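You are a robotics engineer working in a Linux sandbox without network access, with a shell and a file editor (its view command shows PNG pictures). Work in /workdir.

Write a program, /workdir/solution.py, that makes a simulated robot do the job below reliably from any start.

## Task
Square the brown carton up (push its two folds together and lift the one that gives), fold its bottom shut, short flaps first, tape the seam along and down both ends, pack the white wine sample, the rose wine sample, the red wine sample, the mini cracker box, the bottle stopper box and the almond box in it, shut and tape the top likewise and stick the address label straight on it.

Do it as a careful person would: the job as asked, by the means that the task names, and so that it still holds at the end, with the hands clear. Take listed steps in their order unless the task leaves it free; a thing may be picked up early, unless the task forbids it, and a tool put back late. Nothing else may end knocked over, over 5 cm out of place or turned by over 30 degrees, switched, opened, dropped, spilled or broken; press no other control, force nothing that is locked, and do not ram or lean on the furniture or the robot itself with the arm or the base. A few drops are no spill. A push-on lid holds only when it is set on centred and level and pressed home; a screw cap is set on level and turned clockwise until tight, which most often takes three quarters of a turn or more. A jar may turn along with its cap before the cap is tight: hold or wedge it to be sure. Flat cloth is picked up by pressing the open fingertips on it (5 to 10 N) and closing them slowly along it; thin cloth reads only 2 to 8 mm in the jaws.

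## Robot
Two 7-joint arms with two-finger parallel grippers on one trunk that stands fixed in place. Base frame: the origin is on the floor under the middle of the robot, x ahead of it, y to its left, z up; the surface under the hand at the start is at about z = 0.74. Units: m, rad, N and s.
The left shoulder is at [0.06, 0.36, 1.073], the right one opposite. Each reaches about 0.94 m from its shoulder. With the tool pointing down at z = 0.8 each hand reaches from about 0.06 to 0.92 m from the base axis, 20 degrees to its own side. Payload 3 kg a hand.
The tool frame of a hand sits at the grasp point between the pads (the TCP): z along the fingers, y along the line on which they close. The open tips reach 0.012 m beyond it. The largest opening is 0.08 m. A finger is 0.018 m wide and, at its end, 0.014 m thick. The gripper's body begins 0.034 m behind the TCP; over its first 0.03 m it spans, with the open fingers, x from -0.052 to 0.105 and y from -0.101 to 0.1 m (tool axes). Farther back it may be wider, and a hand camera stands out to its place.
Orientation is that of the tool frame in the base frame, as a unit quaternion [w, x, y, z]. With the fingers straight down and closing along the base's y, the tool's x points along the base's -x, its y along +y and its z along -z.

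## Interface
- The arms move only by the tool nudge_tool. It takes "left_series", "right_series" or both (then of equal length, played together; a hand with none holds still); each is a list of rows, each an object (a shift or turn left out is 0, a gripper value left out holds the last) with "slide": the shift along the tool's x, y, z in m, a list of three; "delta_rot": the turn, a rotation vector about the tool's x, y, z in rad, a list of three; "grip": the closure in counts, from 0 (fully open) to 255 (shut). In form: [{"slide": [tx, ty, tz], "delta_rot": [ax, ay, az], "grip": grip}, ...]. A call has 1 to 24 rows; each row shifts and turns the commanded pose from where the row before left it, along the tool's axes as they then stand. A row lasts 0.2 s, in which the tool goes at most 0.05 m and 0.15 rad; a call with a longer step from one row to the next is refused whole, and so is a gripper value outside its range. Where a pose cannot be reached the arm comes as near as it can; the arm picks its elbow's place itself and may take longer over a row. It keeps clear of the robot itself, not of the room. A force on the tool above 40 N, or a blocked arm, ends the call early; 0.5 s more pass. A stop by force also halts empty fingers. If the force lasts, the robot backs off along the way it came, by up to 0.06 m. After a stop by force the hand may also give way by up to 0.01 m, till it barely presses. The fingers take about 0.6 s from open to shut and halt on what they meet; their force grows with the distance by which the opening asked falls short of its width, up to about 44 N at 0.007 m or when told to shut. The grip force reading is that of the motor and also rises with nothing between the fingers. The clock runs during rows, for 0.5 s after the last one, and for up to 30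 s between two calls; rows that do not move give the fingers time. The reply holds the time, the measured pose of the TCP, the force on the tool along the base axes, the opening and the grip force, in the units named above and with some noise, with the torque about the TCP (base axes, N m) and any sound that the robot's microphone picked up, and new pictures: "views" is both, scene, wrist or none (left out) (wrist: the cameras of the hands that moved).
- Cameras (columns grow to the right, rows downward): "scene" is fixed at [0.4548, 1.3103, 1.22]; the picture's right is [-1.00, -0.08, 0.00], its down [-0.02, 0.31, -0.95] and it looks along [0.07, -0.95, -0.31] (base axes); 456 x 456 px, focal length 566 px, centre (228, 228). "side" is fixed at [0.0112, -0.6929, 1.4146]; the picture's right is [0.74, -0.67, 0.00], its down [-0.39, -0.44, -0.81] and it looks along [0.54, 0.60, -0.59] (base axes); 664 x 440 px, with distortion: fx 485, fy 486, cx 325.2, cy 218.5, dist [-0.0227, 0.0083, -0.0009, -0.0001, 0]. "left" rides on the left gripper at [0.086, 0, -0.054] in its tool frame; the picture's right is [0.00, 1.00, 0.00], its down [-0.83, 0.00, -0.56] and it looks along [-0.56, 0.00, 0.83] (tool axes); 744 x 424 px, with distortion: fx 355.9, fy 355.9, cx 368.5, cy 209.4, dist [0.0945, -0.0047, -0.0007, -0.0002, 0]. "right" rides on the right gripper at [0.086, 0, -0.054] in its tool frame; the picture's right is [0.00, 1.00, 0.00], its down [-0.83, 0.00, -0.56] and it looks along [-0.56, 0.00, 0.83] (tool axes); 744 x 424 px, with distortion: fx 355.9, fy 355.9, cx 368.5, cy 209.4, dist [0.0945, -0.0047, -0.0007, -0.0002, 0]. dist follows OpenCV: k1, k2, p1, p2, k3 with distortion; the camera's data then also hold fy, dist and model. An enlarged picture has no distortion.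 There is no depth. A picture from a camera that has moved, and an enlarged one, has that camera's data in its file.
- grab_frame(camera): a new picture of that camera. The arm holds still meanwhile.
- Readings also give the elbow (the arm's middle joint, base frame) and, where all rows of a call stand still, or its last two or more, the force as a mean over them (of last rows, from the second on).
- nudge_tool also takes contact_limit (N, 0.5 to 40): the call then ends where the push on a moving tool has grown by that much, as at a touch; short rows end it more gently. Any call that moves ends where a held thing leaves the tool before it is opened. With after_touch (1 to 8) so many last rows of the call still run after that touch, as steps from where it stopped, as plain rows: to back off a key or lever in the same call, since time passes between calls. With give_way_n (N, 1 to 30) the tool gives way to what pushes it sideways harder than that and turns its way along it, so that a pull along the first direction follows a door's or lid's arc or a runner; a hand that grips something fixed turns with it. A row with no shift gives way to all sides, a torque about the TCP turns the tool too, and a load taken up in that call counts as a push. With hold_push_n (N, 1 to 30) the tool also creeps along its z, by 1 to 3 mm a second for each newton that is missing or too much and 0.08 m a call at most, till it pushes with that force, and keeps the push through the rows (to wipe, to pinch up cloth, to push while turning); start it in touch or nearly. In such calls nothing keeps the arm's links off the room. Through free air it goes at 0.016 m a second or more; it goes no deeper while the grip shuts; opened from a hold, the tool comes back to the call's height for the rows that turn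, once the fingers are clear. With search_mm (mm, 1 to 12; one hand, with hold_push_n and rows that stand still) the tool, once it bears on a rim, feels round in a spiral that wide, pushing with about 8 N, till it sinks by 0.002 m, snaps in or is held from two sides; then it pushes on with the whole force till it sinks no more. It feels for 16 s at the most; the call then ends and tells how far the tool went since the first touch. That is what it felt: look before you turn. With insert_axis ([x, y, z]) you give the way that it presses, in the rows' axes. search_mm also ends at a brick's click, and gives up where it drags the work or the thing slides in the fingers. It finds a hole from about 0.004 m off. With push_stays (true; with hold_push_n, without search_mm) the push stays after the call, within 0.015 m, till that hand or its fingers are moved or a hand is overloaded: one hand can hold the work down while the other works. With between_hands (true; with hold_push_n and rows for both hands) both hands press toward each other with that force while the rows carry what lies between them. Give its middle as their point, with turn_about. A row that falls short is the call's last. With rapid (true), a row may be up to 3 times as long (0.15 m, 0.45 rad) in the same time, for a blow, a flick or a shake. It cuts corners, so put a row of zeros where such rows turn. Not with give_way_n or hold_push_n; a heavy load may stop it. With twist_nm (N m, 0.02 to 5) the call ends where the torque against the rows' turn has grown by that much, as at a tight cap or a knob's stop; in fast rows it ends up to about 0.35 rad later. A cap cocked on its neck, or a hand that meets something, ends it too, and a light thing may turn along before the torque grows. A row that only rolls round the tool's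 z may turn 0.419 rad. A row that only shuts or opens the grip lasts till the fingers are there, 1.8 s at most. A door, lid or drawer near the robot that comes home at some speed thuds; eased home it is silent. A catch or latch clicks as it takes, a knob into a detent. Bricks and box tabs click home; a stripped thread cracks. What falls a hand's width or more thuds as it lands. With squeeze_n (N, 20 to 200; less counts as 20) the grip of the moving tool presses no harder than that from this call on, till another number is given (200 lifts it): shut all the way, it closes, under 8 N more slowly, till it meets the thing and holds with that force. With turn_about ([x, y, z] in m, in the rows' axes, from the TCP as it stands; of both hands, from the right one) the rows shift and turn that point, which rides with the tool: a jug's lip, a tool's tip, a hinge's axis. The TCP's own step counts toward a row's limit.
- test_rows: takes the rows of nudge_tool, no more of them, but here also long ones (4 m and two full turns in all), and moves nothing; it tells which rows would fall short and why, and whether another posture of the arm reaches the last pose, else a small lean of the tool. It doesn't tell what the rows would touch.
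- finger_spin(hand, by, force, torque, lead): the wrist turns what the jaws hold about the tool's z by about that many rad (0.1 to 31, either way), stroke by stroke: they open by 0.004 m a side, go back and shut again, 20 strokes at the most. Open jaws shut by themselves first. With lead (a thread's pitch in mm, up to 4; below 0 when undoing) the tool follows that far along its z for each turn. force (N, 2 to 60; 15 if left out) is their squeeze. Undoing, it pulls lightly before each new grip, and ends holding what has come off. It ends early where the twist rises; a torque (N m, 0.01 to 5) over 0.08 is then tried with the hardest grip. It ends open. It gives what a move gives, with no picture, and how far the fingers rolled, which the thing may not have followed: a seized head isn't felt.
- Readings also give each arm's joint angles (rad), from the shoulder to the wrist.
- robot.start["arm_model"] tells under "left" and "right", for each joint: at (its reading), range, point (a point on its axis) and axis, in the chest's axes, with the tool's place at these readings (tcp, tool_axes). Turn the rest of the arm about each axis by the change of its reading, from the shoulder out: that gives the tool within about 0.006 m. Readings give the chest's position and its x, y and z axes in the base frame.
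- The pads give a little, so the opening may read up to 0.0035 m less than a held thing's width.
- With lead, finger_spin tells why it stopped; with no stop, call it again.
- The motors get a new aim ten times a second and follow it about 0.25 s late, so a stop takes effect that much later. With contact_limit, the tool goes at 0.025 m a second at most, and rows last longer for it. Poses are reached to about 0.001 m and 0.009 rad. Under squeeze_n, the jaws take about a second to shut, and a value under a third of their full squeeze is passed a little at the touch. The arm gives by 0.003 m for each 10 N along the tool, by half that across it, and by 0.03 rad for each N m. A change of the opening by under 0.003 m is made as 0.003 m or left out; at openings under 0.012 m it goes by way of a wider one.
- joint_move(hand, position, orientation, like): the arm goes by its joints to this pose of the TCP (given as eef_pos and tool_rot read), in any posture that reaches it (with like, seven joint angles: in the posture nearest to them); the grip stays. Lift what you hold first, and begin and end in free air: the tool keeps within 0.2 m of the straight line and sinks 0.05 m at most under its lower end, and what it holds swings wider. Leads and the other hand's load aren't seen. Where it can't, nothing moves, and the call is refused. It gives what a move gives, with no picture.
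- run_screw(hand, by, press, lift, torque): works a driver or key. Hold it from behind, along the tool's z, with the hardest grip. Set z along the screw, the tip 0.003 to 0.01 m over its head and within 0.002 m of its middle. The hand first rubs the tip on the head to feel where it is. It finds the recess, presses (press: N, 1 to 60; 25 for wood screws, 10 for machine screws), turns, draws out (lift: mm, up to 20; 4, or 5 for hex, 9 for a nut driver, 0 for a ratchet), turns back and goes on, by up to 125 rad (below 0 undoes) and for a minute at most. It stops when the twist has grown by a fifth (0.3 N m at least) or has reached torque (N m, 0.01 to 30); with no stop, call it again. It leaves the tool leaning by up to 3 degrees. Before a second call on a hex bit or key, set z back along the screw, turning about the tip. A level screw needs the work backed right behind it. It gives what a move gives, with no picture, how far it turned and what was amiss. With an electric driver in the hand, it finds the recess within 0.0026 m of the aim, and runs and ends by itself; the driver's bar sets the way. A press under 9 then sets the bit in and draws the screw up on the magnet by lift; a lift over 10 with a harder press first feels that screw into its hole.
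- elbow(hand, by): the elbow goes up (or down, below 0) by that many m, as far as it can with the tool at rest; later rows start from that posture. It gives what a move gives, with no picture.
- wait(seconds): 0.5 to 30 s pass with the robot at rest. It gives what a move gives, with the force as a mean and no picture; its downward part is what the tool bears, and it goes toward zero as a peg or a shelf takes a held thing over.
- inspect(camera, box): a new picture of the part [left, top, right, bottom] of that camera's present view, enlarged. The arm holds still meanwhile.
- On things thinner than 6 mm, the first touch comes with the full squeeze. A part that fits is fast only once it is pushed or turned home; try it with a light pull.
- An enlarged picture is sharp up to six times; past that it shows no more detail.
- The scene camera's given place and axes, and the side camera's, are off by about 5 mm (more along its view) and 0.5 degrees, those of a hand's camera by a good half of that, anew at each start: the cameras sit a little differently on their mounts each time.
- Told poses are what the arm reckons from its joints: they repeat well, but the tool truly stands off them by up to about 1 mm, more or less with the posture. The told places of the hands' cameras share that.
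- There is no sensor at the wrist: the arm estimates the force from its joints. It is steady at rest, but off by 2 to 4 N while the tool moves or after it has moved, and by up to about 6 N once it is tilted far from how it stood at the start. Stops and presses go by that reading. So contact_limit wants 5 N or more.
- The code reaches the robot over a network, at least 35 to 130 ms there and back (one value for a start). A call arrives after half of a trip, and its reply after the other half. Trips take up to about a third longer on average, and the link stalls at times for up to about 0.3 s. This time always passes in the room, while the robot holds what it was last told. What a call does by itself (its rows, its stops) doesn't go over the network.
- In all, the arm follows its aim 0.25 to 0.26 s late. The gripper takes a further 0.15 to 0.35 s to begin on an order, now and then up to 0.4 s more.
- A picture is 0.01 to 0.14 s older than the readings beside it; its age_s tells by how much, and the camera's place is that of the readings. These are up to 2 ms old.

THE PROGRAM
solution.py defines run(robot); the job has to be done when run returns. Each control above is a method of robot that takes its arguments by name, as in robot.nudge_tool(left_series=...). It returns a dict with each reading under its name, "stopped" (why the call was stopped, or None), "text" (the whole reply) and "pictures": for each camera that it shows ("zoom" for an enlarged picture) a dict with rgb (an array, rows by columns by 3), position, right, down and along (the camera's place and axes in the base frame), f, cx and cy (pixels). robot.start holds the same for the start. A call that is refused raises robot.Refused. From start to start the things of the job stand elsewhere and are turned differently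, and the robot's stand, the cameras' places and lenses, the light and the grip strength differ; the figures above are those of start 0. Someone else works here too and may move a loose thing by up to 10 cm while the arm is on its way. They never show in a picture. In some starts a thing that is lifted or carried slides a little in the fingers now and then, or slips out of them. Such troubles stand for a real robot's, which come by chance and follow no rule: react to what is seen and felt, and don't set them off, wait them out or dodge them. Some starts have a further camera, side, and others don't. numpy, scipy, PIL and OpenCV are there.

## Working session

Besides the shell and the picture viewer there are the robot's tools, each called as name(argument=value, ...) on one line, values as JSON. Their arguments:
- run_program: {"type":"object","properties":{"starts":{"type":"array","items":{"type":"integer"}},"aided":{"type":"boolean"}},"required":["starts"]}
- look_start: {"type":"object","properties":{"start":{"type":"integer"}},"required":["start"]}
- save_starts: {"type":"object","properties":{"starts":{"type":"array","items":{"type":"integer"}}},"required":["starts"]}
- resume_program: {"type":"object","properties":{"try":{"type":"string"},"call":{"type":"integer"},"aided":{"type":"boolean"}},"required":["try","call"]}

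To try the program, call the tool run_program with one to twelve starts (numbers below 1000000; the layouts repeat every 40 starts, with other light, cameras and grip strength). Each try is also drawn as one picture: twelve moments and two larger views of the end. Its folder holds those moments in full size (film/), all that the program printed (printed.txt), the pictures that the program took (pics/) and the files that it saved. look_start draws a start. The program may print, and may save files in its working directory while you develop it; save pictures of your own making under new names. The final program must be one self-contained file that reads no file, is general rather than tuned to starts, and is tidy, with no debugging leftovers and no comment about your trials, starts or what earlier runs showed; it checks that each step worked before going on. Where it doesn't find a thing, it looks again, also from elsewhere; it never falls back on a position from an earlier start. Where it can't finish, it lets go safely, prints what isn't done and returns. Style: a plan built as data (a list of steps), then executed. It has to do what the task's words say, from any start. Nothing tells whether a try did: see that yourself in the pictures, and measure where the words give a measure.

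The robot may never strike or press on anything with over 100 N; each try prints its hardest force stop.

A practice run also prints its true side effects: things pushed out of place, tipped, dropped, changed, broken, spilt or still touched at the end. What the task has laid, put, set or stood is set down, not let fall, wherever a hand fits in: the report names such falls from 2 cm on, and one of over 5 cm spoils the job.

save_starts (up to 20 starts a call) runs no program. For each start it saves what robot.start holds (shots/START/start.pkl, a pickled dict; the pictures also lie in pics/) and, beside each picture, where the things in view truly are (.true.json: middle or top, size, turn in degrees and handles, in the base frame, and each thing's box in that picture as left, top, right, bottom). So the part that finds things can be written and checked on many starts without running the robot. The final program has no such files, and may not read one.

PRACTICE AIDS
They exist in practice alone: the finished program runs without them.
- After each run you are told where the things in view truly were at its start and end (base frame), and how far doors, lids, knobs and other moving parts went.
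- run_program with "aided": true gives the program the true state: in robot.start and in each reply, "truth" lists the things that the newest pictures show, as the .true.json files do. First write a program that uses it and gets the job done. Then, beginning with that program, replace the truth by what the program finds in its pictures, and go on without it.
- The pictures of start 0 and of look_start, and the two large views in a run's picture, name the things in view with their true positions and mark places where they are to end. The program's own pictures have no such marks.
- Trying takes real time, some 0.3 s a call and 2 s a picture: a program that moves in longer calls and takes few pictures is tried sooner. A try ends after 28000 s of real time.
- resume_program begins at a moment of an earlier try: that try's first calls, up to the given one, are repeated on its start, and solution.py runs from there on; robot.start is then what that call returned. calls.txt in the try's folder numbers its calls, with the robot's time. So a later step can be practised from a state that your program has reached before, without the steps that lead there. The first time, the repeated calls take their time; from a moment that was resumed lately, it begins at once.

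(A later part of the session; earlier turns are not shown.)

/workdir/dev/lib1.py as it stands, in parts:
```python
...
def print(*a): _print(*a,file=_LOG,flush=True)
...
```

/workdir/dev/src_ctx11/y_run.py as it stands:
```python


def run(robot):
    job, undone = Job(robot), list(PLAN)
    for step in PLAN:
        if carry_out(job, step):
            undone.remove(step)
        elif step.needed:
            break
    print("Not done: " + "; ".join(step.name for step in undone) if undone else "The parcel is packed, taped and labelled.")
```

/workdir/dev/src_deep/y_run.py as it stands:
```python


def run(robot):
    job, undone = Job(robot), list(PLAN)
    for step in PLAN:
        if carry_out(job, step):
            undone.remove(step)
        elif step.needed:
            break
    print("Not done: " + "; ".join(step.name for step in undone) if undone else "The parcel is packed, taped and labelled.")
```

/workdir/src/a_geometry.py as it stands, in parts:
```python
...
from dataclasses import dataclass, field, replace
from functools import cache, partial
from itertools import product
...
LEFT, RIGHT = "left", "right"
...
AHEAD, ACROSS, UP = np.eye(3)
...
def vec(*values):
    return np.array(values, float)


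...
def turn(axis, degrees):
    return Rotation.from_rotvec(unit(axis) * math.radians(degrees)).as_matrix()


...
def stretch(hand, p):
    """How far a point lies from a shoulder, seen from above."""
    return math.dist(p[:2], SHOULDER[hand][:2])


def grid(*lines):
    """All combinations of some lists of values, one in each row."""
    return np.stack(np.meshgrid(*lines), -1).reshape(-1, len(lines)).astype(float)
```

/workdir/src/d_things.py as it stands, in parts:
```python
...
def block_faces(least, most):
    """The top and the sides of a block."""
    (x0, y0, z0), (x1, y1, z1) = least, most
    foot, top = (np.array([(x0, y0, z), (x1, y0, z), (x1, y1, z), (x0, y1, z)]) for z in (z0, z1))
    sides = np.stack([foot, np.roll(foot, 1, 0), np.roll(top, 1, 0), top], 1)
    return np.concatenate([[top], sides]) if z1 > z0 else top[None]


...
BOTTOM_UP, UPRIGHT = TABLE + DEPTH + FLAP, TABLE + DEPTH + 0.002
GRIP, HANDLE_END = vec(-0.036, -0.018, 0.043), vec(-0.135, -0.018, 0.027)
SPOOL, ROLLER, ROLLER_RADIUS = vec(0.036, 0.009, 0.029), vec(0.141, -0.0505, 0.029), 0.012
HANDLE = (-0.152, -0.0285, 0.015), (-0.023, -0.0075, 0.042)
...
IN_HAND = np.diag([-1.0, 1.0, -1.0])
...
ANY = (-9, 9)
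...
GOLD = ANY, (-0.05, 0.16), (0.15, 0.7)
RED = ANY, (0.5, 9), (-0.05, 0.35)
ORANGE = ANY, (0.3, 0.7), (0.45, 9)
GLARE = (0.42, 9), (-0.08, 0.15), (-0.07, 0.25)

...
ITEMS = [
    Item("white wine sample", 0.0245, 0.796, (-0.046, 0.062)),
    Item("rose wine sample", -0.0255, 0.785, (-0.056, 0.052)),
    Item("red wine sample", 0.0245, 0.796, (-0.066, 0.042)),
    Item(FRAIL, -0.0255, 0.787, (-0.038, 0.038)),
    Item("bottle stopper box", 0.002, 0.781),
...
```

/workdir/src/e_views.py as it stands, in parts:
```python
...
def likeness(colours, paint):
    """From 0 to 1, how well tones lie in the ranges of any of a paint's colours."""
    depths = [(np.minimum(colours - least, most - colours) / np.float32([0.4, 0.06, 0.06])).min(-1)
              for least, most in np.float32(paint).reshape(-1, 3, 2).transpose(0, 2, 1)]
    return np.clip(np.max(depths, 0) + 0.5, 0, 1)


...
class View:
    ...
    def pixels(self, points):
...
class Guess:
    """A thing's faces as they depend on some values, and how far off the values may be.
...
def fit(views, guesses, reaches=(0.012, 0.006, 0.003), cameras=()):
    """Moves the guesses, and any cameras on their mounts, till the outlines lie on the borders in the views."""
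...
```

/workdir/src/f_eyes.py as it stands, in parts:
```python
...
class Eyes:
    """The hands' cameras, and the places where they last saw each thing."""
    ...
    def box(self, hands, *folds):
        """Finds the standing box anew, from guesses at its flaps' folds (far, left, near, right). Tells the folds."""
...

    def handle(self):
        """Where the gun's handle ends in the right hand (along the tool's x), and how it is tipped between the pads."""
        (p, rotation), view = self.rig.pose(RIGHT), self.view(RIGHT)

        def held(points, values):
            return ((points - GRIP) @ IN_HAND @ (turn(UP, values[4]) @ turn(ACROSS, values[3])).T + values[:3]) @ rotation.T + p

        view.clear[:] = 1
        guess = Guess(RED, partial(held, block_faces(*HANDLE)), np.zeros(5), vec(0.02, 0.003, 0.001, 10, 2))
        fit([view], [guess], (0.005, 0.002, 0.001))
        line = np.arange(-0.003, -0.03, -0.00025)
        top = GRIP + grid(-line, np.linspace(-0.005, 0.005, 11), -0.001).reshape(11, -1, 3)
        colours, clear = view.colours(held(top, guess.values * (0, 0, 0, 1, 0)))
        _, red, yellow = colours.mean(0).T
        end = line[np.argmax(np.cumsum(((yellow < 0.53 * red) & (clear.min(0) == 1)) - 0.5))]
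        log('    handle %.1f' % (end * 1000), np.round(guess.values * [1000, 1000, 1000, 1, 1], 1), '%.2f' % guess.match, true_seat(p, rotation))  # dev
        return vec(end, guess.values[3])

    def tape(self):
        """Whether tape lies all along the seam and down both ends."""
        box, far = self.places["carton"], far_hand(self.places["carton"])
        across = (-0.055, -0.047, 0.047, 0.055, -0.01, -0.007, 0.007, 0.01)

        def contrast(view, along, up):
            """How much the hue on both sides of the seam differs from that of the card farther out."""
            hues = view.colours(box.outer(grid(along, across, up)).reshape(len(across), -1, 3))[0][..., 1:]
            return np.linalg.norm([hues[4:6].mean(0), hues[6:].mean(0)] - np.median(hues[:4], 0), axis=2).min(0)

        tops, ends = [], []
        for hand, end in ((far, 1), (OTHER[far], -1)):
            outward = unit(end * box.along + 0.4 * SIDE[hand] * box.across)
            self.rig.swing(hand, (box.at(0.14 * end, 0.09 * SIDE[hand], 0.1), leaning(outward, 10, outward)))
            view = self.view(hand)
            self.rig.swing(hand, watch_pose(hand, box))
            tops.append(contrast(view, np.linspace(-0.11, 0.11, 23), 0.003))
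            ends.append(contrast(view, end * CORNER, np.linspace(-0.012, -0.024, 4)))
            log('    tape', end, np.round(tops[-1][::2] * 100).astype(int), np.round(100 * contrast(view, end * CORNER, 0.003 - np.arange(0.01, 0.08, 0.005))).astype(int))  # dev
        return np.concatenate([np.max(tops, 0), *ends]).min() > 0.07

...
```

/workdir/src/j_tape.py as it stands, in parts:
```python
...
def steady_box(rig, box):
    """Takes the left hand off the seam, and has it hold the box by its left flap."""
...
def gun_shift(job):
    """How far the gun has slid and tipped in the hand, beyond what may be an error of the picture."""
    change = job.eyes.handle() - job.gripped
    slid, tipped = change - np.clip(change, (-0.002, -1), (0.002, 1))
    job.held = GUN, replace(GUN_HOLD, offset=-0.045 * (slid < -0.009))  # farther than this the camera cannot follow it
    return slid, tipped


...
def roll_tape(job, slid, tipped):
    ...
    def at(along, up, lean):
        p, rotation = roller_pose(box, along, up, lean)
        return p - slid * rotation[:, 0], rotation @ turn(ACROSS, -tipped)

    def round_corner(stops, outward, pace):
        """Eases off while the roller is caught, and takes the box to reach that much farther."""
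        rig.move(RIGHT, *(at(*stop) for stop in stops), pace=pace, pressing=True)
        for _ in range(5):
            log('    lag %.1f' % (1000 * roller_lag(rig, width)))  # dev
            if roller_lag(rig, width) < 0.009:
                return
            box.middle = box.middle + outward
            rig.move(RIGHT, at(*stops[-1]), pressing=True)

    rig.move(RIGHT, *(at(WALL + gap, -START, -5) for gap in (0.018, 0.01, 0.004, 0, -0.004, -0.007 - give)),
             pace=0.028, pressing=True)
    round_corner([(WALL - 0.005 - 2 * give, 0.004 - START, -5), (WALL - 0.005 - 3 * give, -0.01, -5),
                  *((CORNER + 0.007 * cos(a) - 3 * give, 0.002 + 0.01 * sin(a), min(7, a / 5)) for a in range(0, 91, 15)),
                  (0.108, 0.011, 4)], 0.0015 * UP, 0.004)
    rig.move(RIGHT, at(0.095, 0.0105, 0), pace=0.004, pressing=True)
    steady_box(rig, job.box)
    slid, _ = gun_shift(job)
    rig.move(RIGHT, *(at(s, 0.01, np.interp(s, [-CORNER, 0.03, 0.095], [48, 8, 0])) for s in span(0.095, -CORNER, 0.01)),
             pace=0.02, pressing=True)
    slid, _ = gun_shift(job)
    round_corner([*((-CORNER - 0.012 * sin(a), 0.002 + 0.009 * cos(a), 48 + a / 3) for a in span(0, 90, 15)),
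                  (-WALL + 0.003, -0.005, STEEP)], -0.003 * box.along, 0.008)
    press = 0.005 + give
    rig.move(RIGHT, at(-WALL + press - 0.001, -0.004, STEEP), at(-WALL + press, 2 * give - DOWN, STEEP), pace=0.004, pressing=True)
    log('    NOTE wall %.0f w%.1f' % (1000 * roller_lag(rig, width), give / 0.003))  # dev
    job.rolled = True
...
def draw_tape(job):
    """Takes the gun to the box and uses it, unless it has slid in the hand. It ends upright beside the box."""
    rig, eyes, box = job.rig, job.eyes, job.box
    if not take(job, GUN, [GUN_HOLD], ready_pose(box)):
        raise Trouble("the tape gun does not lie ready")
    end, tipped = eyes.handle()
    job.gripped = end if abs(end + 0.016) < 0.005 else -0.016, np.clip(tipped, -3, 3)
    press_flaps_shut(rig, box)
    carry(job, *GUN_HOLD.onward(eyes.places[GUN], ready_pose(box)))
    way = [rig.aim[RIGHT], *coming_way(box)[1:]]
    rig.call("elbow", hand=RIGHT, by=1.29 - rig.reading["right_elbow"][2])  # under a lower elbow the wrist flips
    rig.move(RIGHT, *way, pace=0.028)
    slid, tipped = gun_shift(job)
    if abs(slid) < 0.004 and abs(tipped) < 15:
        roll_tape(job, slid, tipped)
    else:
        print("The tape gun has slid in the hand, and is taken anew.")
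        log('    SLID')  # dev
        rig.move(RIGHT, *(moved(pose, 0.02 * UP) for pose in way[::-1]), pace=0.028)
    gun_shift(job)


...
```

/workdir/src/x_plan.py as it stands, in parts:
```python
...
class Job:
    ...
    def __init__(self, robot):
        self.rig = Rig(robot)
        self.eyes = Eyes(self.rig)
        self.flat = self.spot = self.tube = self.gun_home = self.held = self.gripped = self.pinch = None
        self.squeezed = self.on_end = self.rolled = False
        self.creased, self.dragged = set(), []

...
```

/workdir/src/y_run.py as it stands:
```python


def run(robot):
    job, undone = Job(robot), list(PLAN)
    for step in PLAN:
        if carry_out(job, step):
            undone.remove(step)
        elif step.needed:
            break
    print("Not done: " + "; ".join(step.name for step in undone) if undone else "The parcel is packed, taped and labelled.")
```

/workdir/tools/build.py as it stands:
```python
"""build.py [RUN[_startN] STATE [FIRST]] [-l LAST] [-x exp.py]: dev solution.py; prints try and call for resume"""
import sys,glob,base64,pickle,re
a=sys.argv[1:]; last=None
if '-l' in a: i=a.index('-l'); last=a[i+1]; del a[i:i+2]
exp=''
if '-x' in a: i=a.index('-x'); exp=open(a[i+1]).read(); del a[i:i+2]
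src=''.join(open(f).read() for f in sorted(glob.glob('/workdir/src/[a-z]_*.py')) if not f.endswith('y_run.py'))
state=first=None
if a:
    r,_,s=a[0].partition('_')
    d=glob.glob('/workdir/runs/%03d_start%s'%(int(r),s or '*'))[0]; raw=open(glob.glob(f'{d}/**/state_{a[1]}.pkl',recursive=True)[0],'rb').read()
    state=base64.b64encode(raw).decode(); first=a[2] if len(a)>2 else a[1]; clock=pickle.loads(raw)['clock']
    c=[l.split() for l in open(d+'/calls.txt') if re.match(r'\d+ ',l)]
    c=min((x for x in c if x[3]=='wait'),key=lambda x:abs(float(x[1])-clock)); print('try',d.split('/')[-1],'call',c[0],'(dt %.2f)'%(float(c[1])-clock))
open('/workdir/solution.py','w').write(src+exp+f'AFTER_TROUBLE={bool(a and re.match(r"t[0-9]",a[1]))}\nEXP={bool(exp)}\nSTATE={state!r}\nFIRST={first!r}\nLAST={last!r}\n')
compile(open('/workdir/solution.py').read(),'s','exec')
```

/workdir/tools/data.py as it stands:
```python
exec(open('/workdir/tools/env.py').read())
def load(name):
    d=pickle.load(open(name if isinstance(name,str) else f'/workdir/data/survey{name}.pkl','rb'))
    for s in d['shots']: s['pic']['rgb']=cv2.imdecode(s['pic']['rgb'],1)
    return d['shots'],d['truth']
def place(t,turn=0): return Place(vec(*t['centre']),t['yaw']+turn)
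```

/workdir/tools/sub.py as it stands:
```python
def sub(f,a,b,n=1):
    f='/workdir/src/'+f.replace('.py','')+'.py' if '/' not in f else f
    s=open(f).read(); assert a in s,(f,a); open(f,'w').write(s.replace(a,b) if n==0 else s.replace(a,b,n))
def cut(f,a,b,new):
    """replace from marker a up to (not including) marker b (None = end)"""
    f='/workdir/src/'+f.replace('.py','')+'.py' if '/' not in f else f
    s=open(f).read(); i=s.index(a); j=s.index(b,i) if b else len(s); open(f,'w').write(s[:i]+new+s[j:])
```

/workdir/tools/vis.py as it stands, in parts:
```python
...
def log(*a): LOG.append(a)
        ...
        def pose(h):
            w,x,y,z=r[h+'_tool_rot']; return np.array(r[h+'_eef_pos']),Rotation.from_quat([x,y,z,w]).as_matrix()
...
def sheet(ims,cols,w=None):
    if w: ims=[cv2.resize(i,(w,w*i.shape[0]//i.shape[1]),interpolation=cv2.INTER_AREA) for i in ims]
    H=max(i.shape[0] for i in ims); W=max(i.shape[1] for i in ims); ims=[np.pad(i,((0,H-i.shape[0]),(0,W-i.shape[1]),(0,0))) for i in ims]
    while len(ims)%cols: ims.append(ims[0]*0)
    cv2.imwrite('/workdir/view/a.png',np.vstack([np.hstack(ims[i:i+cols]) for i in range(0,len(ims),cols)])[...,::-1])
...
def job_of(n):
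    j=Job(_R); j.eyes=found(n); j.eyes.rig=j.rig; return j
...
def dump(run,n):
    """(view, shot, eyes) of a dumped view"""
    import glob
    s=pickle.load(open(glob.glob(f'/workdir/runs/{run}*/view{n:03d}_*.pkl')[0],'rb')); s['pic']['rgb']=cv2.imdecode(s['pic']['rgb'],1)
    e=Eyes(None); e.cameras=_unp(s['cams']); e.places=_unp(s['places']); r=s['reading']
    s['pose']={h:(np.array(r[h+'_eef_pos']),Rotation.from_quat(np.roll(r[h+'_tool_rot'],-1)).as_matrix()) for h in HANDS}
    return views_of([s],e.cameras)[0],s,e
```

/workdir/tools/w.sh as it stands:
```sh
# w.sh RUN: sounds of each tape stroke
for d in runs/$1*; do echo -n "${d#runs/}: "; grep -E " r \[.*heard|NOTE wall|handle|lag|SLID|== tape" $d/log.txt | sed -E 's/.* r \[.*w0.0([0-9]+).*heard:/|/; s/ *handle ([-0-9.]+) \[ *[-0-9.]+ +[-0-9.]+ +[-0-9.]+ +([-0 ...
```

View /workdir/view/a.png

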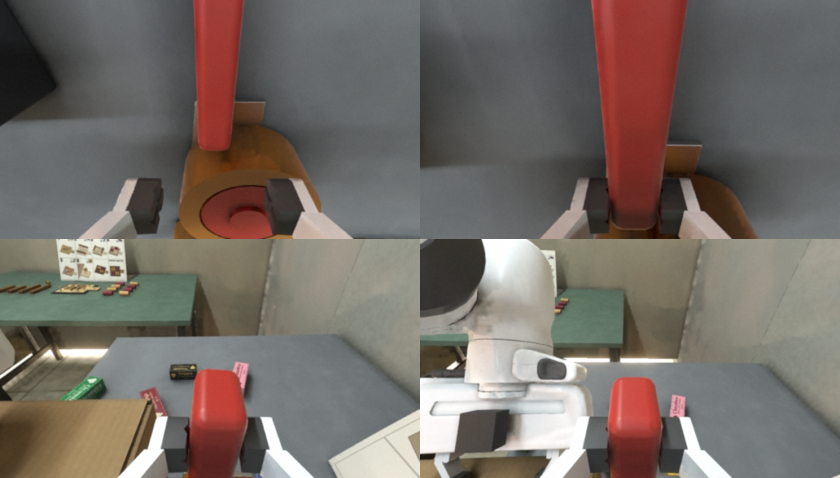

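```bash
cd /workdir && python3 - <<'E'
exec(open('tools/sub.py').read())
sub('a_geometry','from functools import cache, partial','from functools import cache')
cut('f_eyes','    def handle(self):',"    def tape(self):",'''    def handle(self):
        """Where the gun's handle ends in the right hand (along the tool's x), and how it is tipped between the pads."""
        (p, rotation), view = self.rig.pose(RIGHT), self.view(RIGHT)
        handle = (block_faces(*HANDLE) - GRIP) @ IN_HAND

        def faces(values):
            return (handle @ (turn(UP, values[4]) @ turn(ACROSS, values[3])).T + values[:3]) @ rotation.T + p

        view.clear[:] = 1
        line = np.arange(0.075, -0.03, -0.00025)
        colours, clear = view.colours(grid(line, np.linspace(-0.005, 0.005, 11), 0.001).reshape(11, -1, 3) @ rotation.T + p)
        line, (_, red, yellow) = line[clear.min(0) == 1], colours.mean(0)[clear.min(0) == 1].T
        redness = np.cumsum(((yellow < 0.53 * red) & (red > 0.3)) - 0.5)
        butt = np.argmin(redness)
        end = line[butt + np.argmax(redness[butt:])]
        if end < line[-1] + 0.001:  # this end has slid out of the picture, so the other one tells
            log('    handle %.1f [0 0 0 0 far]' % (1000 * (line[butt] - 0.132)), true_seat(p, rotation))  # dev
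            return vec(line[butt] - 0.132, 0)
        guess = Guess(RED, faces, np.zeros(5), vec(0.02, 0.003, 0.001, 10, 2))
        fit([view], [guess], (0.005, 0.002, 0.001))
        tipped = guess.values[3]
        log('    handle %.1f' % (end * 1000 - 0.4 * tipped), np.round(guess.values * [1000, 1000, 1000, 1, 1], 1), '%.2f' % guess.match, true_seat(p, rotation))  # dev
        return vec(end - 0.0004 * tipped, tipped)

''')
sub('j_tape',"offset=-0.045 * (slid < -0.009))  # farther than this the camera cannot follow it","offset=min(slid, 0))")
E
cat > tools/h1.py <<'E'
exec(open('/workdir/tools/vis.py').read())
idx=pickle.load(open('/workdir/data/handle_idx.pkl','rb')); idx['088_start43']=[5,6,7]
true_seat=lambda *a:''; errs=[]; far=[]
for run,N in idx.items():
    out=[]; base=0
    for n in N:
        view,s,e=dump(run,n); p,rotation=s['pose'][RIGHT]; t=s['truth'].get('red tape gun')
        if not t: continue
        true=(rotation.T @ (vec(*t['centre']) - p) - IN_HAND @ (vec(0, 0, .029) - GRIP))*1000
        class R: pose=lambda h:(p,rotation)
        e.rig=R; e.view=lambda h:view; end,tip=e.handle(); end=end*1000+16; tx=true[0]-.4*true[2]
        if abs(true[1:]).max()>25: continue
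        kind='flat' if rotation[2,2]<-.9 else 'far' if p[0]>.69 else 'top' if p[0]>.62 else 'near' if p[0]<.4 else 'ready'
        if kind=='flat': base=end-tx if abs(end)<5 else -tx
        err=end-tx-base
        if tx<-9: far.append('%.0f:%.0f'%(tx,end))
        else:
            errs.append(err)
            if abs(err)>3.5: out.append('%s#%d %.0f:%.0f t%.0f'%(kind,n,tx,end-base,tip))
    if out: print(run,*out,sep=' | ')
print(len(errs),np.percentile(errs,[2,16,50,84,98]).round(1)); print(*far)
E
python3 tools/h1.py | cut -c1-330
```

```text
082_start43 | ready#65 -1:7 t9 | ready#79 -0:9 t10 | ready#172 -6:-39 t0
082_start2 | flat#40 1:-40 t0
082_start1 | ready#67 -1:12 t11 | ready#99 -1:13 t9 | ready#113 0:8 t10 | ready#127 -0:10 t10 | ready#141 -1:7 t10 | ready#180 -0:9 t11
079_start43 | ready#172 -7:-38 t0 | ready#200 -0:6 t10
079_start29 | ready#46 -6:-38 t0
079_start27 | far#45 -7:-43 t0 | far#46 -8:-43 t0 | near#47 -8:-43 t0 | ready#48 -8:-43 t0 | flat#97 -1:-42 t0 | far#98 -1:-42 t0 | far#99 -1:-42 t0 | near#100 -0:-42 t0
079_start14 | near#38 0:-3 t-0 | far#112 1:-4 t1
075_start29 | ready#94 -6:-36 t0
075_start27 | flat#40 -1:-42 t0 | far#41 -0:-42 t0 | far#42 -0:-42 t0 | near#43 -1:-42 t0 | ready#44 -1:-42 t0 | flat#113 -1:-42 t0 | flat#119 0:-41 t0 | flat#131 -1:-42 t0
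075_start25 | ready#141 0:-3 t-0 | far#260 3:-2 t1
075_start12 | flat#57 2:-39 t0 | far#58 1:-39 t0
072_start27 | flat#51 -1:-42 t0 | ready#52 -1:-42 t0 | far#53 -1:-42 t0 | near#54 -1:-42 t0
072_start25 | flat#146 2:-39 t0 | ready#162 -6:2 t0 | near#164 -4:3 t-1
625 [-41.   -1.9  -0.2   0.4   3.2]
-58:-48 -58:-48 -56:-44 -57:-45 -49:-48 -50:-51 -91:-73 -94:-77
```

```bash
cd /workdir && cat > /tmp/v.py <<'E'
exec(open('/workdir/tools/vis.py').read())
ims=[]
for run,n in (('079_start27',45),('079_start27',98),('075_start12',58),('082_start2',40),('082_start1',67),('082_start43',172),('079_start14',112),('088_start43',6)):
    view,s,e=dump(run,n); p,rotation=s['pose'][RIGHT]; view.clear[:]=1
    line=np.arange(0.002,-0.03,-0.002); col,cl=view.colours(grid(line,np.linspace(-.005,.005,11),.001).reshape(11,-1,3)@rotation.T+p); c=col.mean(0)[cl.min(0)==1]
    print(run[4:],n,' '.join('%d/%d'%(r*100,y*100) for l,r,y in c))
    im=view.picture['rgb'][330:424,290:440].astype(float); ims.append(cv2.resize((255*(im/255)**.5).astype(np.uint8),None,fx=1.6,fy=1.6))
sheet(ims,4)
E
python3 /tmp/v.py; sed -n 6,10p src/e_views.py
```

```text
start27 45 76/14 75/15 75/15 74/16 73/16 74/16 74/15 73/17 73/17 72/17
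start27 98 83/14 81/16 79/15 79/14 78/15 77/16 76/16 75/17 73/19
start12 58 80/20 79/23 78/22 79/24 78/26 79/25 79/27 78/28 78/29
start2 40 82/13 78/13 60/13 50/15 48/14 47/15 45/14 45/14 44/15 42/15 23/16 33/15 33/15 31/14
start1 67 57/24 51/25 47/25 47/26 46/27 47/28 47/28 47/30 41/49 40/53 40/57 40/59 39/61 40/61 40/62
start43 172 91/18 91/18 88/17 85/18 81/18 78/17 74/17 71/18 68/17 66/19 68/19 67/20 69/19 69/20 69/21
start14 112 85/12 81/12 80/12 78/12 77/12 77/12 76/13 78/14 78/14 75/16 47/33 41/63 41/66 41/65 40/65 40/64
start43 6 82/10 81/10 81/10 81/10 80/10 81/10 82/8 82/8 80/9 79/9 80/9 80/9 79/9 80/8
def tones(rgb):
    """Lightness, red against green and green against blue, all as logarithms."""
    r, g, b = np.moveaxis(np.log(rgb.astype(np.float32) + 12), -1, 0)
    return np.stack([(r + g + b) / 3, r - g, g - b], -1)
```

View /workdir/view/a.png

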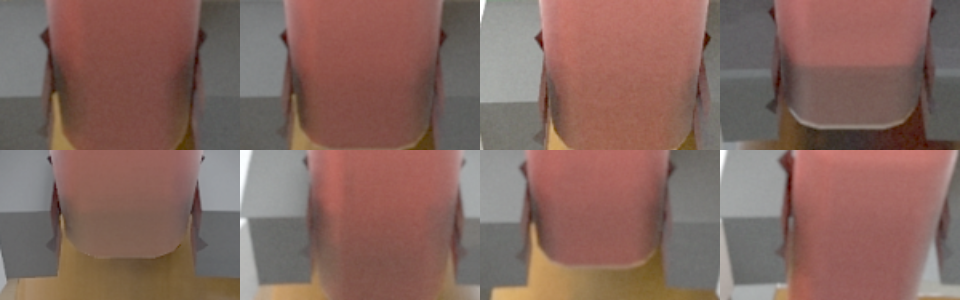

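```bash
cd /workdir && python3 - <<'E'
exec(open('tools/sub.py').read())
sub('a_geometry','from functools import cache','from functools import cache, partial')
cut('f_eyes','    def handle(self):',"    def tape(self):",'''    def gun_seat(self):
        """How far the gun has slid in the right hand (along the tool's x), and how it is tipped between the pads."""
        (p, rotation), view = self.rig.pose(RIGHT), self.view(RIGHT)

        def held(points, values=np.zeros(5)):
            turned = (points - GRIP) @ IN_HAND @ (turn(UP, values[4]) @ turn(ACROSS, values[3])).T
            return (turned + values[:3]) @ rotation.T + p

        def beginning(paint, mark, shifts, tipped):
            """How far from a mark on the gun, toward its roller, a paint begins."""
            points = mark + grid(shifts, np.linspace(-0.004, 0.004, 5), 0)
            colours, _ = view.colours(held(points, vec(0, 0, 0, tipped, 0)).reshape(5, -1, 3))
            return shifts[np.argmin(np.cumsum(likeness(colours, paint).mean(0) - 0.5))]

        view.clear[:] = 1
        butt = beginning(RED, vec(HANDLE[0][0], *GRIP[1:]), np.arange(0.045, 0.12, 0.001), 0)
        if butt > 0.048:
            log('    handle %.1f [0 0 0 0 far]' % (-1000 * butt), true_seat(p, rotation))  # dev
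            return -butt, 0
        guess = Guess(RED, partial(held, block_faces(*HANDLE)), np.zeros(5), vec(0.02, 0.003, 0.001, 10, 2))
        fit([view], [guess], (0.005, 0.002, 0.001))
        slid = -beginning(AMBER, PLATE_EDGE, np.arange(-0.008, 0.018, 0.00025), guess.values[3])
        log('    handle %.1f' % (slid * 1000), np.round(guess.values * [1000, 1000, 1000, 1, 1], 1), '%.2f' % guess.match, true_seat(p, rotation))  # dev
        return slid, guess.values[3]

''')
sub('d_things','GRIP, HANDLE_END = vec(-0.036, -0.018, 0.043), vec(-0.135, -0.018, 0.027)','GRIP, HANDLE_END, PLATE_EDGE = vec(-0.036, -0.018, 0.043), vec(-0.135, -0.018, 0.027), vec(-0.037, 0.008, 0.002)')
sub('d_things','RED = ANY, (0.5, 9), (-0.05, 0.35)\n','RED = ANY, (0.5, 9), (-0.05, 0.35)\nAMBER = ANY, (0.15, 0.7), (0.36, 9)\n')
sub('j_tape','''    change = job.eyes.handle() - job.gripped
    slid, tipped = change - np.clip(change,''','''    seat = job.eyes.gun_seat()
    slid, tipped = seat - np.clip(seat,''')
sub('j_tape','''    end, tipped = eyes.handle()
    job.gripped = end if abs(end + 0.016) < 0.005 else -0.016, np.clip(tipped, -3, 3)
''','')
sub('x_plan',' = self.gripped','')
E
sed -n 12,17p src/e_views.py
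python3 - <<'E'
s=open('/workdir/tools/h1.py').read()
s=s.replace('e.handle(); end=end*1000+16','e.gun_seat(); end=end*1000').replace("if kind=='flat': base=end-tx if abs(end)<5 else -tx","if kind=='flat': continue\n        if kind=='ready' and tx>-9 and end>tx-4: continue").replace('errs.append(err)','errs.append(err); T.append((tip,err))').replace('errs=[];','errs=[]; T=[];')
open('/workdir/tools/h1.py','w').write(s+"T=np.array(T); print([np.round(np.median(T[(T[:,0]>a)&(T[:,0]<b),1]),1) for a,b in ((-9,2),(2,7),(7,20))])\n")
E
python3 tools/h1.py | cut -c1-330
```

```text
def likeness(colours, paint):
    """From 0 to 1, how well tones lie in the ranges of any of a paint's colours."""
    depths = [(np.minimum(colours - least, most - colours) / np.float32([0.4, 0.06, 0.06])).min(-1)
              for least, most in np.float32(paint).reshape(-1, 3, 2).transpose(0, 2, 1)]
    return np.clip(np.max(depths, 0) + 0.5, 0, 1)

082_start43 | ready#172 -6:-12 t1
082_start2 | top#42 2:-2 t2
082_start11 | top#94 2:-2 t1
079_start9 | top#40 2:-3 t1 | far#122 2:-2 t1 | top#123 2:-3 t2 | near#124 2:-2 t0 | ready#125 -1:-7 t1
079_start43 | far#126 2:-2 t2
079_start29 | top#44 1:-7 t1 | far#92 2:-10 t1
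079_start27 | near#47 -8:-5 t-1
079_start14 | far#112 1:-3 t1
075_start9 | top#38 1:-4 t2 | far#87 -3:-8 t-0 | top#88 -4:-10 t1 | near#89 -4:-9 t-1 | ready#90 -3:-10 t0
075_start3 | near#32 2:-2 t5 | top#55 2:-2 t1 | near#56 2:-2 t0 | top#138 2:-2 t1 | far#149 2:-2 t1 | near#151 1:-3 t1 | top#201 2:-2 t1 | top#237 1:-3 t1 | near#238 1:-3 t0 | far#248 1:-2 t1 | top#249 1:-3 t1
075_start29 | far#41 0:-11 t1 | far#91 2:-9 t1 | top#92 3:-3 t2 | near#93 2:-3 t2
075_start25 | far#151 1:-4 t0 | far#213 0:-4 t0
072_start9 | top#34 2:-2 t1 | near#35 3:-1 t0 | top#67 2:-8 t4 | near#68 3:-2 t3 | top#77 2:-2 t2 | near#78 3:-1 t1
072_start26 | far#32 2:-2 t1 | far#77 2:-5 t1
072_start25 | far#48 3:-1 t1 | far#107 3:-1 t1 | far#163 -1:-5 t5
072_start14 | ready#33 1:-4 t1 | far#34 1:-3 t1 | far#89 2:-2 t1
071_start26 | far#32 -1:-5 t1
338 [-6.1 -3.4 -1.9 -0.2  2.2]
-58:-18 -58:-18 -56:-18 -57:-18 -49:-18 -50:-51 -91:-72 -94:-76
[np.float64(-1.9), np.float64(-2.3), np.float64(-0.9)]
```

```bash
cd /workdir && cat > /tmp/v.py <<'E'
exec(open('/workdir/tools/vis.py').read())
ims=[]
for run,n in (('079_start29',92),('075_start29',41),('072_start9',67),('072_start26',77),('075_start3',151),('079_start27',47)):
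    view,s,e=dump(run,n); p,rotation=s['pose'][RIGHT]; view.clear[:]=1
    P=(PLATE_EDGE+grid(np.arange(-.008,.018,.002),np.linspace(-.004,.004,5),0)-GRIP)@IN_HAND@rotation.T+p
    c=view.colours(P.reshape(5,-1,3))[0].mean(0)
    print(run[4:],n,' '.join('%d/%d'%(r*100,y*100) for l,r,y in c))
    im=view.picture['rgb'].astype(float); im=(255*(im/255)**.6).astype(np.uint8)
    for q in view.pixels(P.reshape(5,-1,3)[2,[0,4,-1]]): cv2.circle(im,np.int32(q).tolist(),1,(0,255,255),-1)
    ims.append(im[220:350,400:560])
sheet(ims,6)
E
python3 /tmp/v.py
```

```text
start29 92 0/0 0/-1 0/5 0/2 24/17 26/22 26/24 28/27 29/31 31/38 33/45 34/52 36/57
start29 41 -1/-1 -1/0 0/0 1/5 10/4 26/19 26/21 28/26 29/30 30/37 32/44 33/51 35/57
start9 67 1/0 1/1 3/3 5/9 16/15 31/31 34/34 34/39 35/43 36/48 38/56 39/62 40/67
start26 77 11/1 10/1 10/2 12/7 14/8 33/26 36/32 37/34 37/38 38/42 39/46 40/51 40/53
start3 151 4/10 4/10 5/10 4/11 3/10 21/23 41/66 40/67 41/69 41/69 42/70 42/73 43/73
start27 47 5/10 5/11 5/10 5/10 4/10 4/11 7/8 38/61 40/69 41/70 41/71 41/71 41/72
```

View /workdir/view/a.png

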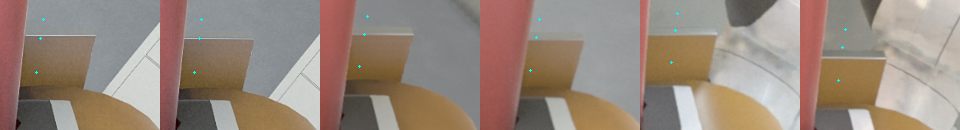

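```bash
cd /workdir && python3 - <<'E'
exec(open('tools/sub.py').read())
sub('d_things','AMBER = ANY, (0.15, 0.7), (0.36, 9)','AMBER = ANY, (0.19, 0.7), (0.13, 9)')
sub('d_things','vec(-0.037, 0.008, 0.002)','vec(-0.036, 0.008, 0.002)')
sub('f_eyes','vec(HANDLE[0][0], *GRIP[1:]), np.arange(0.045, 0.12, 0.001), 0)\n        if butt > 0.048','vec(-0.152, -0.018, 0.017), np.arange(0.04, 0.12, 0.001), 0)\n        if butt > 0.045')
E
python3 tools/h1.py | cut -c1-330
```

```text
082_start8 | far#41 -4:0 t0
082_start10 | far#115 -2:2 t-1 | far#116 -2:2 t-2
079_start9 | ready#125 -1:-5 t1
079_start27 | far#45 -7:-3 t1 | far#46 -8:-4 t-0 | near#47 -8:-3 t-1
075_start9 | top#88 -4:-8 t1 | ready#90 -3:-8 t0
075_start29 | top#92 3:-1 t2
072_start25 | near#164 -4:-1 t-1
336 [-3.2 -1.7 -0.4  1.2  3.6]
-58:-56 -58:-56 -56:-53 -57:-53 -49:-57 -50:-63 -91:-92 -94:-98
[np.float64(-0.3), np.float64(-0.8), np.float64(0.3)]
```

```bash
cd /workdir
cat tools/sum.sh; sed -i 's/handle ([-0-9.]+) \\\[/handle ([-0-9.]+) \\[/' tools/w.sh; python3 tools/build.py 82_43 tape -l gun
```

```text
#!/bin/sh
# sum.sh RUN [starts]: short report of each start
r=$1; shift; python3 - $r "$@" <<'P'
import sys,glob,re
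for d in sorted(glob.glob('/workdir/runs/%03d_start*'%int(sys.argv[1]))):
    if sys.argv[2:] and d.split('start')[-1] not in sys.argv[2:]: continue
    out=[]; t=0
    for l in open(d+'/log.txt'):
        if m:=re.match(r'[ .]([\d.]+) [lr] ',l): t=float(m[1])
        if l[0]=='.': continue
        if m:=re.match(r' +handle ([-\d.]+)',l):
            if abs(float(m[1])+16)>4.5: out.append('h'+m[1])
        elif m:=re.match(r' +lag ([\d.]+)',l): out.append('L%.0f'%float(m[1]))
        elif re.match(r' [\d.]+ r .*snap',l): out.append('snap')
        elif m:=re.match(r' +tape (-?1) \[(.*)\] \[(.*)\]',l): out.append('T'+'/'.join(''.join('#' if int(x)>6 else '.' for x in g.split()) for g in (m[2],m[3])).replace('#'*12+'/','ok/').replace('#'*10,'ok')[:22])
        elif l.startswith('TROUBLE'): out.append('\n  !%.0f %s @%s'%(t,re.sub(r'stopped in row \d+ |; the comm.*|\(the read.*','',l[8:].split(' @')[0])[:70],','.join(x.split(':')[0] for x in l.split(' @')[-1].split() if not re.match('move|follow|<',x))))
        elif re.search('SUPPR|SLID|GAVE|CRASH|DONE|MANY|LABEL|REFUSED|alm [-0-9]|NOTE',l): out.append(re.sub(' +',' ',l.strip())[:150 if 'alm' in l else 60])
        elif re.match(' +drag ',l): out.append('drag')
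    s=' '.join(out).split('\n'); keep=[x for i,x in enumerate(s) if i==0 or re.sub(r'\d','',x)!=re.sub(r'\d','',s[i-1])]
    print('===',d.split('start')[-1],'\n'.join(x[:420] for x in keep[:9]))
P
try 082_start43 call 126 (dt 0.00)
```

resume_program(try="082_start43", call=126, aided=true)

```text
start 43: the program ran to its end; ended at 374 s after 61 calls; force stops 0; side effects: none; picture: runs/089_start43/film.png
truly, at the start (base frame, m): brown carton middle [0.574, 0.198, 0.742], turned -85.0 degrees; white wine sample middle [0.407, 0.44, 0.758], turned -103.0 degrees; brown carton inside top [0.529, 0.195, 0.828], turned -85.0 degrees; rose wine sample middle [0.773, 0.521, 0.758], turned 79.0 degrees; red wine sample middle [0.584, 0.409, 0.758], turned 122.0 degrees; mini cracker box middle [0.739, 0.39, 0.757], turned 109.0 degrees; bottle stopper box middle [0.624, 0.545, 0.756], turned -175.0 degrees; almond box middle [0.81, 0.28, 0.755], turned -96.0 degrees; address label middle [0.654, -0.342, 0.815], turned -85.0 degrees; brown carton back wall middle [0.588, 0.029, 0.752], turned to 178.0 degrees (shut 90.0, open 0.0); brown carton right wall middle [0.591, -0.006, 0.745], turned to 2.0 degrees (shut 90.0, open 0.0); brown carton left bottom flap middle [0.481, 0.226, 0.749], turned to 0.0 degrees (shut 90.0, open 0.0); brown carton back top flap middle [0.681, 0.037, 0.752], turned to 0.0 degrees (shut 90.0, open 0.0); brown carton right top flap middle [0.68, 0.002, 0.745], turned to -0.0 degrees (shut 90.0, open 0.0); red tape gun middle [0.625, -0.188, 0.769], turned 5.0 degrees; brown carton back bottom flap middle [0.494, 0.021, 0.752], turned to 0.0 degrees (shut 90.0, open 0.0)
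truly, at the end (base frame, m): brown carton middle [0.53, 0.273, 0.876], turned -174.0 degrees; white wine sample middle [0.407, 0.44, 0.758], turned -103.0 degrees; brown carton inside top [0.539, 0.187, 0.921], turned -174.0 degrees; rose wine sample middle [0.773, 0.521, 0.758], turned 79.0 degrees; red wine sample middle [0.584, 0.409, 0.758], turned 122.0 degrees; mini cracker box middle [0.739, 0.39, 0.757], turned 109.0 degrees; bottle stopper box middle [0.624, 0.545, 0.756], turned -175.0 degrees; almond box middle [0.81, 0.28, 0.755], turned -96.0 degrees; address label middle [0.654, -0.342, 0.815], turned -85.0 degrees; brown carton front bottom flap middle [0.534, 0.23, 0.927], turned to 90.2 degrees (shut 90.0, open 0.0); brown carton back bottom flap middle [0.543, 0.143, 0.927], turned to 90.2 degrees (shut 90.0, open 0.0); brown carton back wall middle [0.547, 0.1, 0.876], turned to 90.2 degrees (shut 90.0, open 0.0); brown carton right bottom flap middle [0.46, 0.179, 0.923], turned to 90.0 degrees (shut 90.0, open 0.0); brown carton left bottom flap middle [0.617, 0.195, 0.923], turned to 90.0 degrees (shut 90.0, open 0.0); red tape gun middle [0.627, -0.189, 0.769], turned 5.0 degrees; brown carton right wall middle [0.417, 0.175, 0.876], turned to 89.8 degrees (shut 90.0, open 0.0)
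truly, parts that move: brown carton back wall turns from 90 (shut) to 0 (open) degrees: 178 at the start, 90.2 to 178 on the way, 90.2 at the end; brown carton right wall turns from 90 (shut) to 0 (open) degrees: 2 at the start, 2 to 89.8 on the way, 89.8 at the end; brown carton left bottom flap turns from 90 (shut) to 0 (open) degrees: 0 at the start, 0 to 90 on the way, 90 at the end; brown carton back top flap turns from 90 (shut) to 0 (open) degrees: 0 at the start, 0 to 1.3 on the way, 1.3 at the end; brown carton right top flap turns from 90 (shut) to 0 (open) degrees: -0 at the start, -0 to -0 on the way, 0 at the end; brown carton back bottom flap turns from 90 (shut) to 0 (open) degrees: 0 at the start, 0 to 90.3 on the way, 90.2 at the end; brown carton front bottom flap turns from 90 (shut) to 0 (open) degrees: 51.2 at the start, 51.2 to 90.3 on the way, 90.2 at the end; brown carton right bottom flap turns from 90 (shut) to 0 (open) degrees: 87.5 at the start, 87.5 to 90 on the way, 90 at the end
```

```bash
cd /workdir && sh tools/sum.sh 089 | cut -c1-200 | head -8; sh tools/w.sh 089 | cut -c1-900
```

```text
=== 43 h1.7 L13 L11 L2 h-0.3 h-0.8 L6 NOTE wall 4 w1.0 snap h8.0 Tok/ok##... Tok/ok#....
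089_start43:  tape H1.7,7.8 |r |rr L13.1 L11.0 L2.4 |r H-0.3,6.7 |rrrr H-0.8,6.7 L6.4 |r W4 w1.0 |rS H8.0,6.3 
```

```bash
cd /workdir && sed -i 's/abs(float(m\[1\])+16)>4.5/float(m[1])<-4.5/' tools/sum.sh && cat > /tmp/e.py <<'E'
import glob,re
for d in sorted(glob.glob('/workdir/runs/0[78]*_start*')):
    if int(d.split('/')[-1][:3]) not in (79,81,82,89): continue
    L=[l for l in open(d+'/log.txt') if re.match(r'[ .][\d.]+ r \[|    lag|    handle',l)]; out=[]
    for i,l in enumerate(L):
        if l.startswith('    lag') and ' r [' in L[i+1] and float(L[i+1].split('[')[1].split()[0])>.55 and not L[i+2].startswith('    lag'):
            z=float(L[i+1].split('[')[1].split(']')[0].split()[2]); e=L[i+1].split('e [')[1].split(']')[0].split(); H=[x for x in L[i:] if 'handle' in x][:2]
            n=0; j=i
            while L[j].startswith('    lag'): n+=1; j-=2
            t=[h.split('[')[-1].split()[0] for h in H]
            out.append('n%d e%s z%.0f t%s'%(n-1,e[2],1000*(z-(1.1145 if z>1.08 else 1.0315)),'>'.join(t).replace('.','')))
    if out: print(d.split('/')[-1],' | '.join(out))
E
python3 /tmp/e.py
```

```text
079_start14 n0 e3 z2 t1>0
079_start25 n0 e2 z2 t2>0 | n0 e2 z0 t2>2
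079_start27 n4 e3 z12 t-7>-7 | n0 e4 z2 t-1>-0
079_start29 n0 e3 z2 t1>1 | n0 e2 z0 t2>2
079_start3 n0 e2 z2 t2>1 | n3 e1 z6 t-2>-1 | n0 e3 z4 t1>1 | n0 e3 z2 t1>1
079_start43 n0 e3 z2 t1>0 | n0 e4 z4 t0>1 | n0 e3 z4 t1>1
079_start47 n0 e2 z2 t1>1
079_start9 n0 e2 z2 t1>2 | n0 e2 z0 t2>1
082_start10 n0 e6 z6 t-3>-3 | n0 e5 z4 t-2>-2
082_start11 n0 e3 z2 t0>1 | n0 e3 z1 t1>0
082_start13 n0 e5 z6 t-2>-2 | n0 e6 z5 t-2>-2
082_start14 n0 e3 z4 t1>0 | n0 e4 z2 t1>-0
082_start2 n0 e3 z4 t1>1 | n0 e3 z1 t0>1
082_start43 n0 e5 z4 t1>1 | n0 e4 z4 t-0>0 | n0 e3 z4 t1>1 | n0 e2 z2 t2>2 | n0 e3 z4 t1>1 | n0 e3 z4 t1>1
082_start5 n4 e2 z10 t-7>-6 | n0 e3 z2 t0>0
082_start6 n0 e4 z4 t-2>-1 | n0 e3 z2 t-0>-0
082_start8 n4 e1 z8 t-5>-5 | n0 e4 z4 t0>-1
089_start43 n2 e2 z6 t0>0
```

```bash
cd /workdir && python3 - <<'E'
exec(open('tools/sub.py').read())
sub('j_tape','''    steady_box(rig, job.box)
    slid, _ = gun_shift(job)
''','''    box.middle = job.box.middle
    slid += at(0.095, 0.0135, 0)[0][2] - rig.pose(RIGHT)[0][2]  # the roller rests on the flaps, so the hand's height tells
    log('    NOTE felt %.1f' % (1000 * slid))  # dev
    steady_box(rig, box)
''')
sub('j_tape','''    slid, _ = gun_shift(job)
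    round_corner''','''    round_corner''')
E
grep -n -E "rose|white|TROUBLE|COMFORT|blocked|best|==" runs/082_start8/log.txt | grep -v "^[0-9]*:\." | cut -c1-170 | sed -n '1,14p;20,34p'; sed -n '/^def clear_items/,$p' src/m_layout.py; sed -n '/^def pack(/,$p' src/k_pack.py
```

```text
1:== look 0 09:02
28:== room 21 09:03
29:    best (array([0.53, 0.16]), np.float64(0.0)) 0.02
30:    best (array([0.5 , 0.12]), np.float64(-80.0)) 0.13
31:    awkward ['white wine sample', 'mini cracker box']
32:    white wine sample left 1 0 0 0 0.011
39:    CMP white wine sample [0.365 0.309] 90 err [ 0 -1] -0.2 
44:TROUBLE the left hand fell short by 0.255 m and 0.79 rad @make_room:2200 clear_items:2188 <genexpr>:2188 move_thing:2173 put_at:1250 carry:1243 move:321 follow:298
63:    CMP white wine sample [0.375 0.31 ] 90 err [0 0] -0.1 
64:    best (array([0.53, 0.16]), np.float64(0.0)) 0.03
65:    best (array([0.5 , 0.12]), np.float64(-80.0)) 0.13
66:    awkward ['white wine sample', 'mini cracker box']
67:    white wine sample left 1 0 0 0 0.011
74:    CMP white wine sample [0.374 0.309] 90 err [-1 -1] 0.1 
317:TROUBLE the tape has a gap @tape_seam:1817
410:== gun 625 09:20
411:== flip 625 09:20
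446:== pack0 681 09:21
447:    white wine sample left 1 0.005 0 0 0.011
454:    CMP white wine sample [0.589 0.425] 134 err [ 0 -1] 0.4 
473:    inbox white wine sample 0.88
475:== pack1 726 09:22
476:    rose wine sample left -1 0.005 0 0 0.011
479:  COMFORT left 0.14
485:    CMP rose wine sample [0.337 0.483] 66 err [1 0] -0.2 
486: 738.8 l [0.338 0.484 0.814] e [-1 -4 11] 0.01 F [ 1  0 -2] w0.058  row 3 (left hand): the arm was blocked (arm near the robot'
487:TROUBLE stopped in row 3 (left hand): the arm was blocked (arm near the robot's body); the commanded pose is now the m @pack:1951 take:1210 move:321 follow:291
494:    rose wine sample left -1 0.005 0 0 0.011
496:  COMFORT left 0.14
def clear_items(job, busy, names):
    """Moves those of some items that are in the way, or hard to take for packing, and any that hem them in."""
    places, box = job.eyes.places, box_at(job.spot.middle, job.spot.yaw, UPRIGHT)
    for _ in range(16):
        awkward = [name for name in names
                   if room(busy, [places[name]]) < 0.006 or not packable(job, places[name], job.eyes.others(name) + [box])]
        log('    awkward', awkward)  # dev
        if not awkward:
            return
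        beside = [item.name for item in ITEMS if item.name in places and item.name not in awkward
                  and room(place_balls(places[item.name]), [places[name] for name in awkward]) < 0.03]
        if not (any(move_thing(job, name, busy) for name in awkward + beside)
                or any(drag_thing(job, name) for name in sorted(awkward + beside, key=FRAIL.__eq__))):
            break
    raise Trouble(f"the {awkward[0]} cannot be got at")


def make_room(job):
    """Moves the gun and the items out of the way of the work, and to where they can be taken later."""
    choose_places(job)
    dragging = list(map(place_balls, drag_way(job.box, job.flat, job.crowding)))
    squaring, boxing = squaring_stage(job.flat), boxing_stage(job.spot)
    coming = Stage(squaring.ways + boxing.ways, dragging + squaring.loads + boxing.loads)
    clear_items(job, busy_room(coming), [item.name for item in ITEMS])
    put_gun_away(job, lambda job: coming)
def pack(job, item):
    centre_box(job)
    try:
        for _ in range(3):
            job.eyes.come_to_watch(job.box, RIGHT)
            fallen_in = covered(job.eyes.places[item.name].middle, job.box, -0.015)
            if fallen_in or take(job, item.name, PACKING_HOLDS, packing_goal(job.box)):
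                break
            clear_items(job, busy_room(box_work(job)), [item.name])
        else:
            raise Trouble(f"the {item.name} cannot be got at")
    except Unseen as unseen:
        print(f"{unseen} on the table; looking into the box")
    if job.held:
        put_in(job, item)
    if not is_packed(job, item):
        raise Trouble(f"the {item.name} is not in the box")
    del job.eyes.places[item.name]
    packed(item)  # dev
```

```bash
cd /workdir && sed -n '33,43p;477,486p' runs/082_start8/log.txt | grep " l \[" | cut -c1-150; python3 - <<'E'
import pickle,glob,numpy as np
exec(open('/workdir/tools/vis.py').read())
print(ARM['left'].low.round(2),ARM['left'].high.round(2))
for f in sorted(glob.glob('/workdir/runs/082_start8/view*_pack1_l.pkl'))[:2]:
    r=pickle.load(open(f,'rb'))['reading']; print(np.round(r['left_eef_pos'],3),np.round(r['left_joint angles'],2))
out=[]
for n in range(30):
    P=job_of(n).eyes.places
    out+=[(n,i.name[:3],round(s,3)) for i in ITEMS if (s:=stretch(LEFT,P[i.name].middle))<0.36]
print(out)
E
grep -h "near the robot" runs/*/log.txt | grep -v TROUBLE | grep -v SUPP | cut -c1-60 | sort -k3 | uniq | head -20
```

```text
.38.0 l [0.421 0.46  1.141] e [0 0 0] 0.00 F [ 0 -1 -1] w0.058  
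 41.4 l [0.366 0.31  1.06 ] jm [ 1.26 -1.27 -0.88  2.7  -0.83  1.56 -0.65] 
.42.6 l [0.364 0.31  0.934] e [-1  0  0] 0.00 F [ 0  0 -1] w0.058  
.45.0 l [0.366 0.31  0.823] e [1 0 0] 0.00 F [1 1 0] w0.058  
.47.2 l [0.364 0.309 0.803] e [-1  0  0] 0.00 F [0 1 2] w0.058  
.49.5 l [0.364 0.308 0.773] e [ 0 -1  0] 0.00 F [1 0 1] w0.058  
.51.2 l [0.365 0.309 0.773] e [ 0 -1  0] 0.00 F [-1  0  7] w0.035  
 52.8 l [0.364 0.308 0.795] e [-226 -117  -25] 0.79 F [0 0 0] w0.035 [ 2.17 -0.22 -2.27  2.89 -1.    0.2  -0.7 ] 
.728.3 l [0.534 0.137 1.06 ] e [0 0 0] 0.00 F [ 1 -1 -2] w0.072  
.729.3 l [0.534 0.137 1.06 ] e [0 0 0] 0.00 F [ 1 -1 -2] w0.058  
 733.6 l [0.337 0.489 1.06 ] jm [ 0.56 -1.18 -0.83  2.73 -0.75  1.47  1.4 ] 
.734.8 l [0.336 0.488 0.935] e [-1  0  1] 0.00 F [1 0 0] w0.058  
.736.8 l [0.338 0.49  0.822] e [ 0  2 -1] 0.01 F [ 1  1 -1] w0.058  
 738.8 l [0.338 0.484 0.814] e [-1 -4 11] 0.01 F [ 1  0 -2] w0.058  row 3 (left hand): the arm was blocked (arm near the robot'
[-2.86 -1.73 -2.86  0.55 -2.86 -0.58 -3.65] [2.86 1.73 2.86 3.04 2.86 3.12 2.08]
[0.336 0.488 0.935] [ 0.55 -1.04 -1.16  2.9  -1.06  1.16  1.46]
[0.338 0.49  0.822] [ 0.87 -0.18 -1.53  2.96 -0.76  0.26  1.22]
[(3, 'whi', 0.356), (8, 'whi', 0.31), (8, 'ros', 0.303), (9, 'whi', 0.341), (9, 'ros', 0.266), (16, 'whi', 0.353), (16, 'min', 0.283), (23, 'min', 0.336), (24, 'alm', 0.336)]
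 738.8 l [0.338 0.484 0.814] e [-1 -4 11] 0.01 F [ 1  0 -2] 
 783.1 l [0.338 0.486 0.813] e [-1 -2 10] 0.01 F [ 1  0 -1] 
 805.5 l [0.338 0.486 0.814] e [-1 -1 11] 0.01 F [2 0 0] w0.
 760.6 l [0.338 0.486 0.819] e [-1 -2 16] 0.00 F [ 1  0 -1] 
 865.2 l [0.366 0.395 0.816] e [-1 -1 13] 0.01 F [-1  1 -2] 
```

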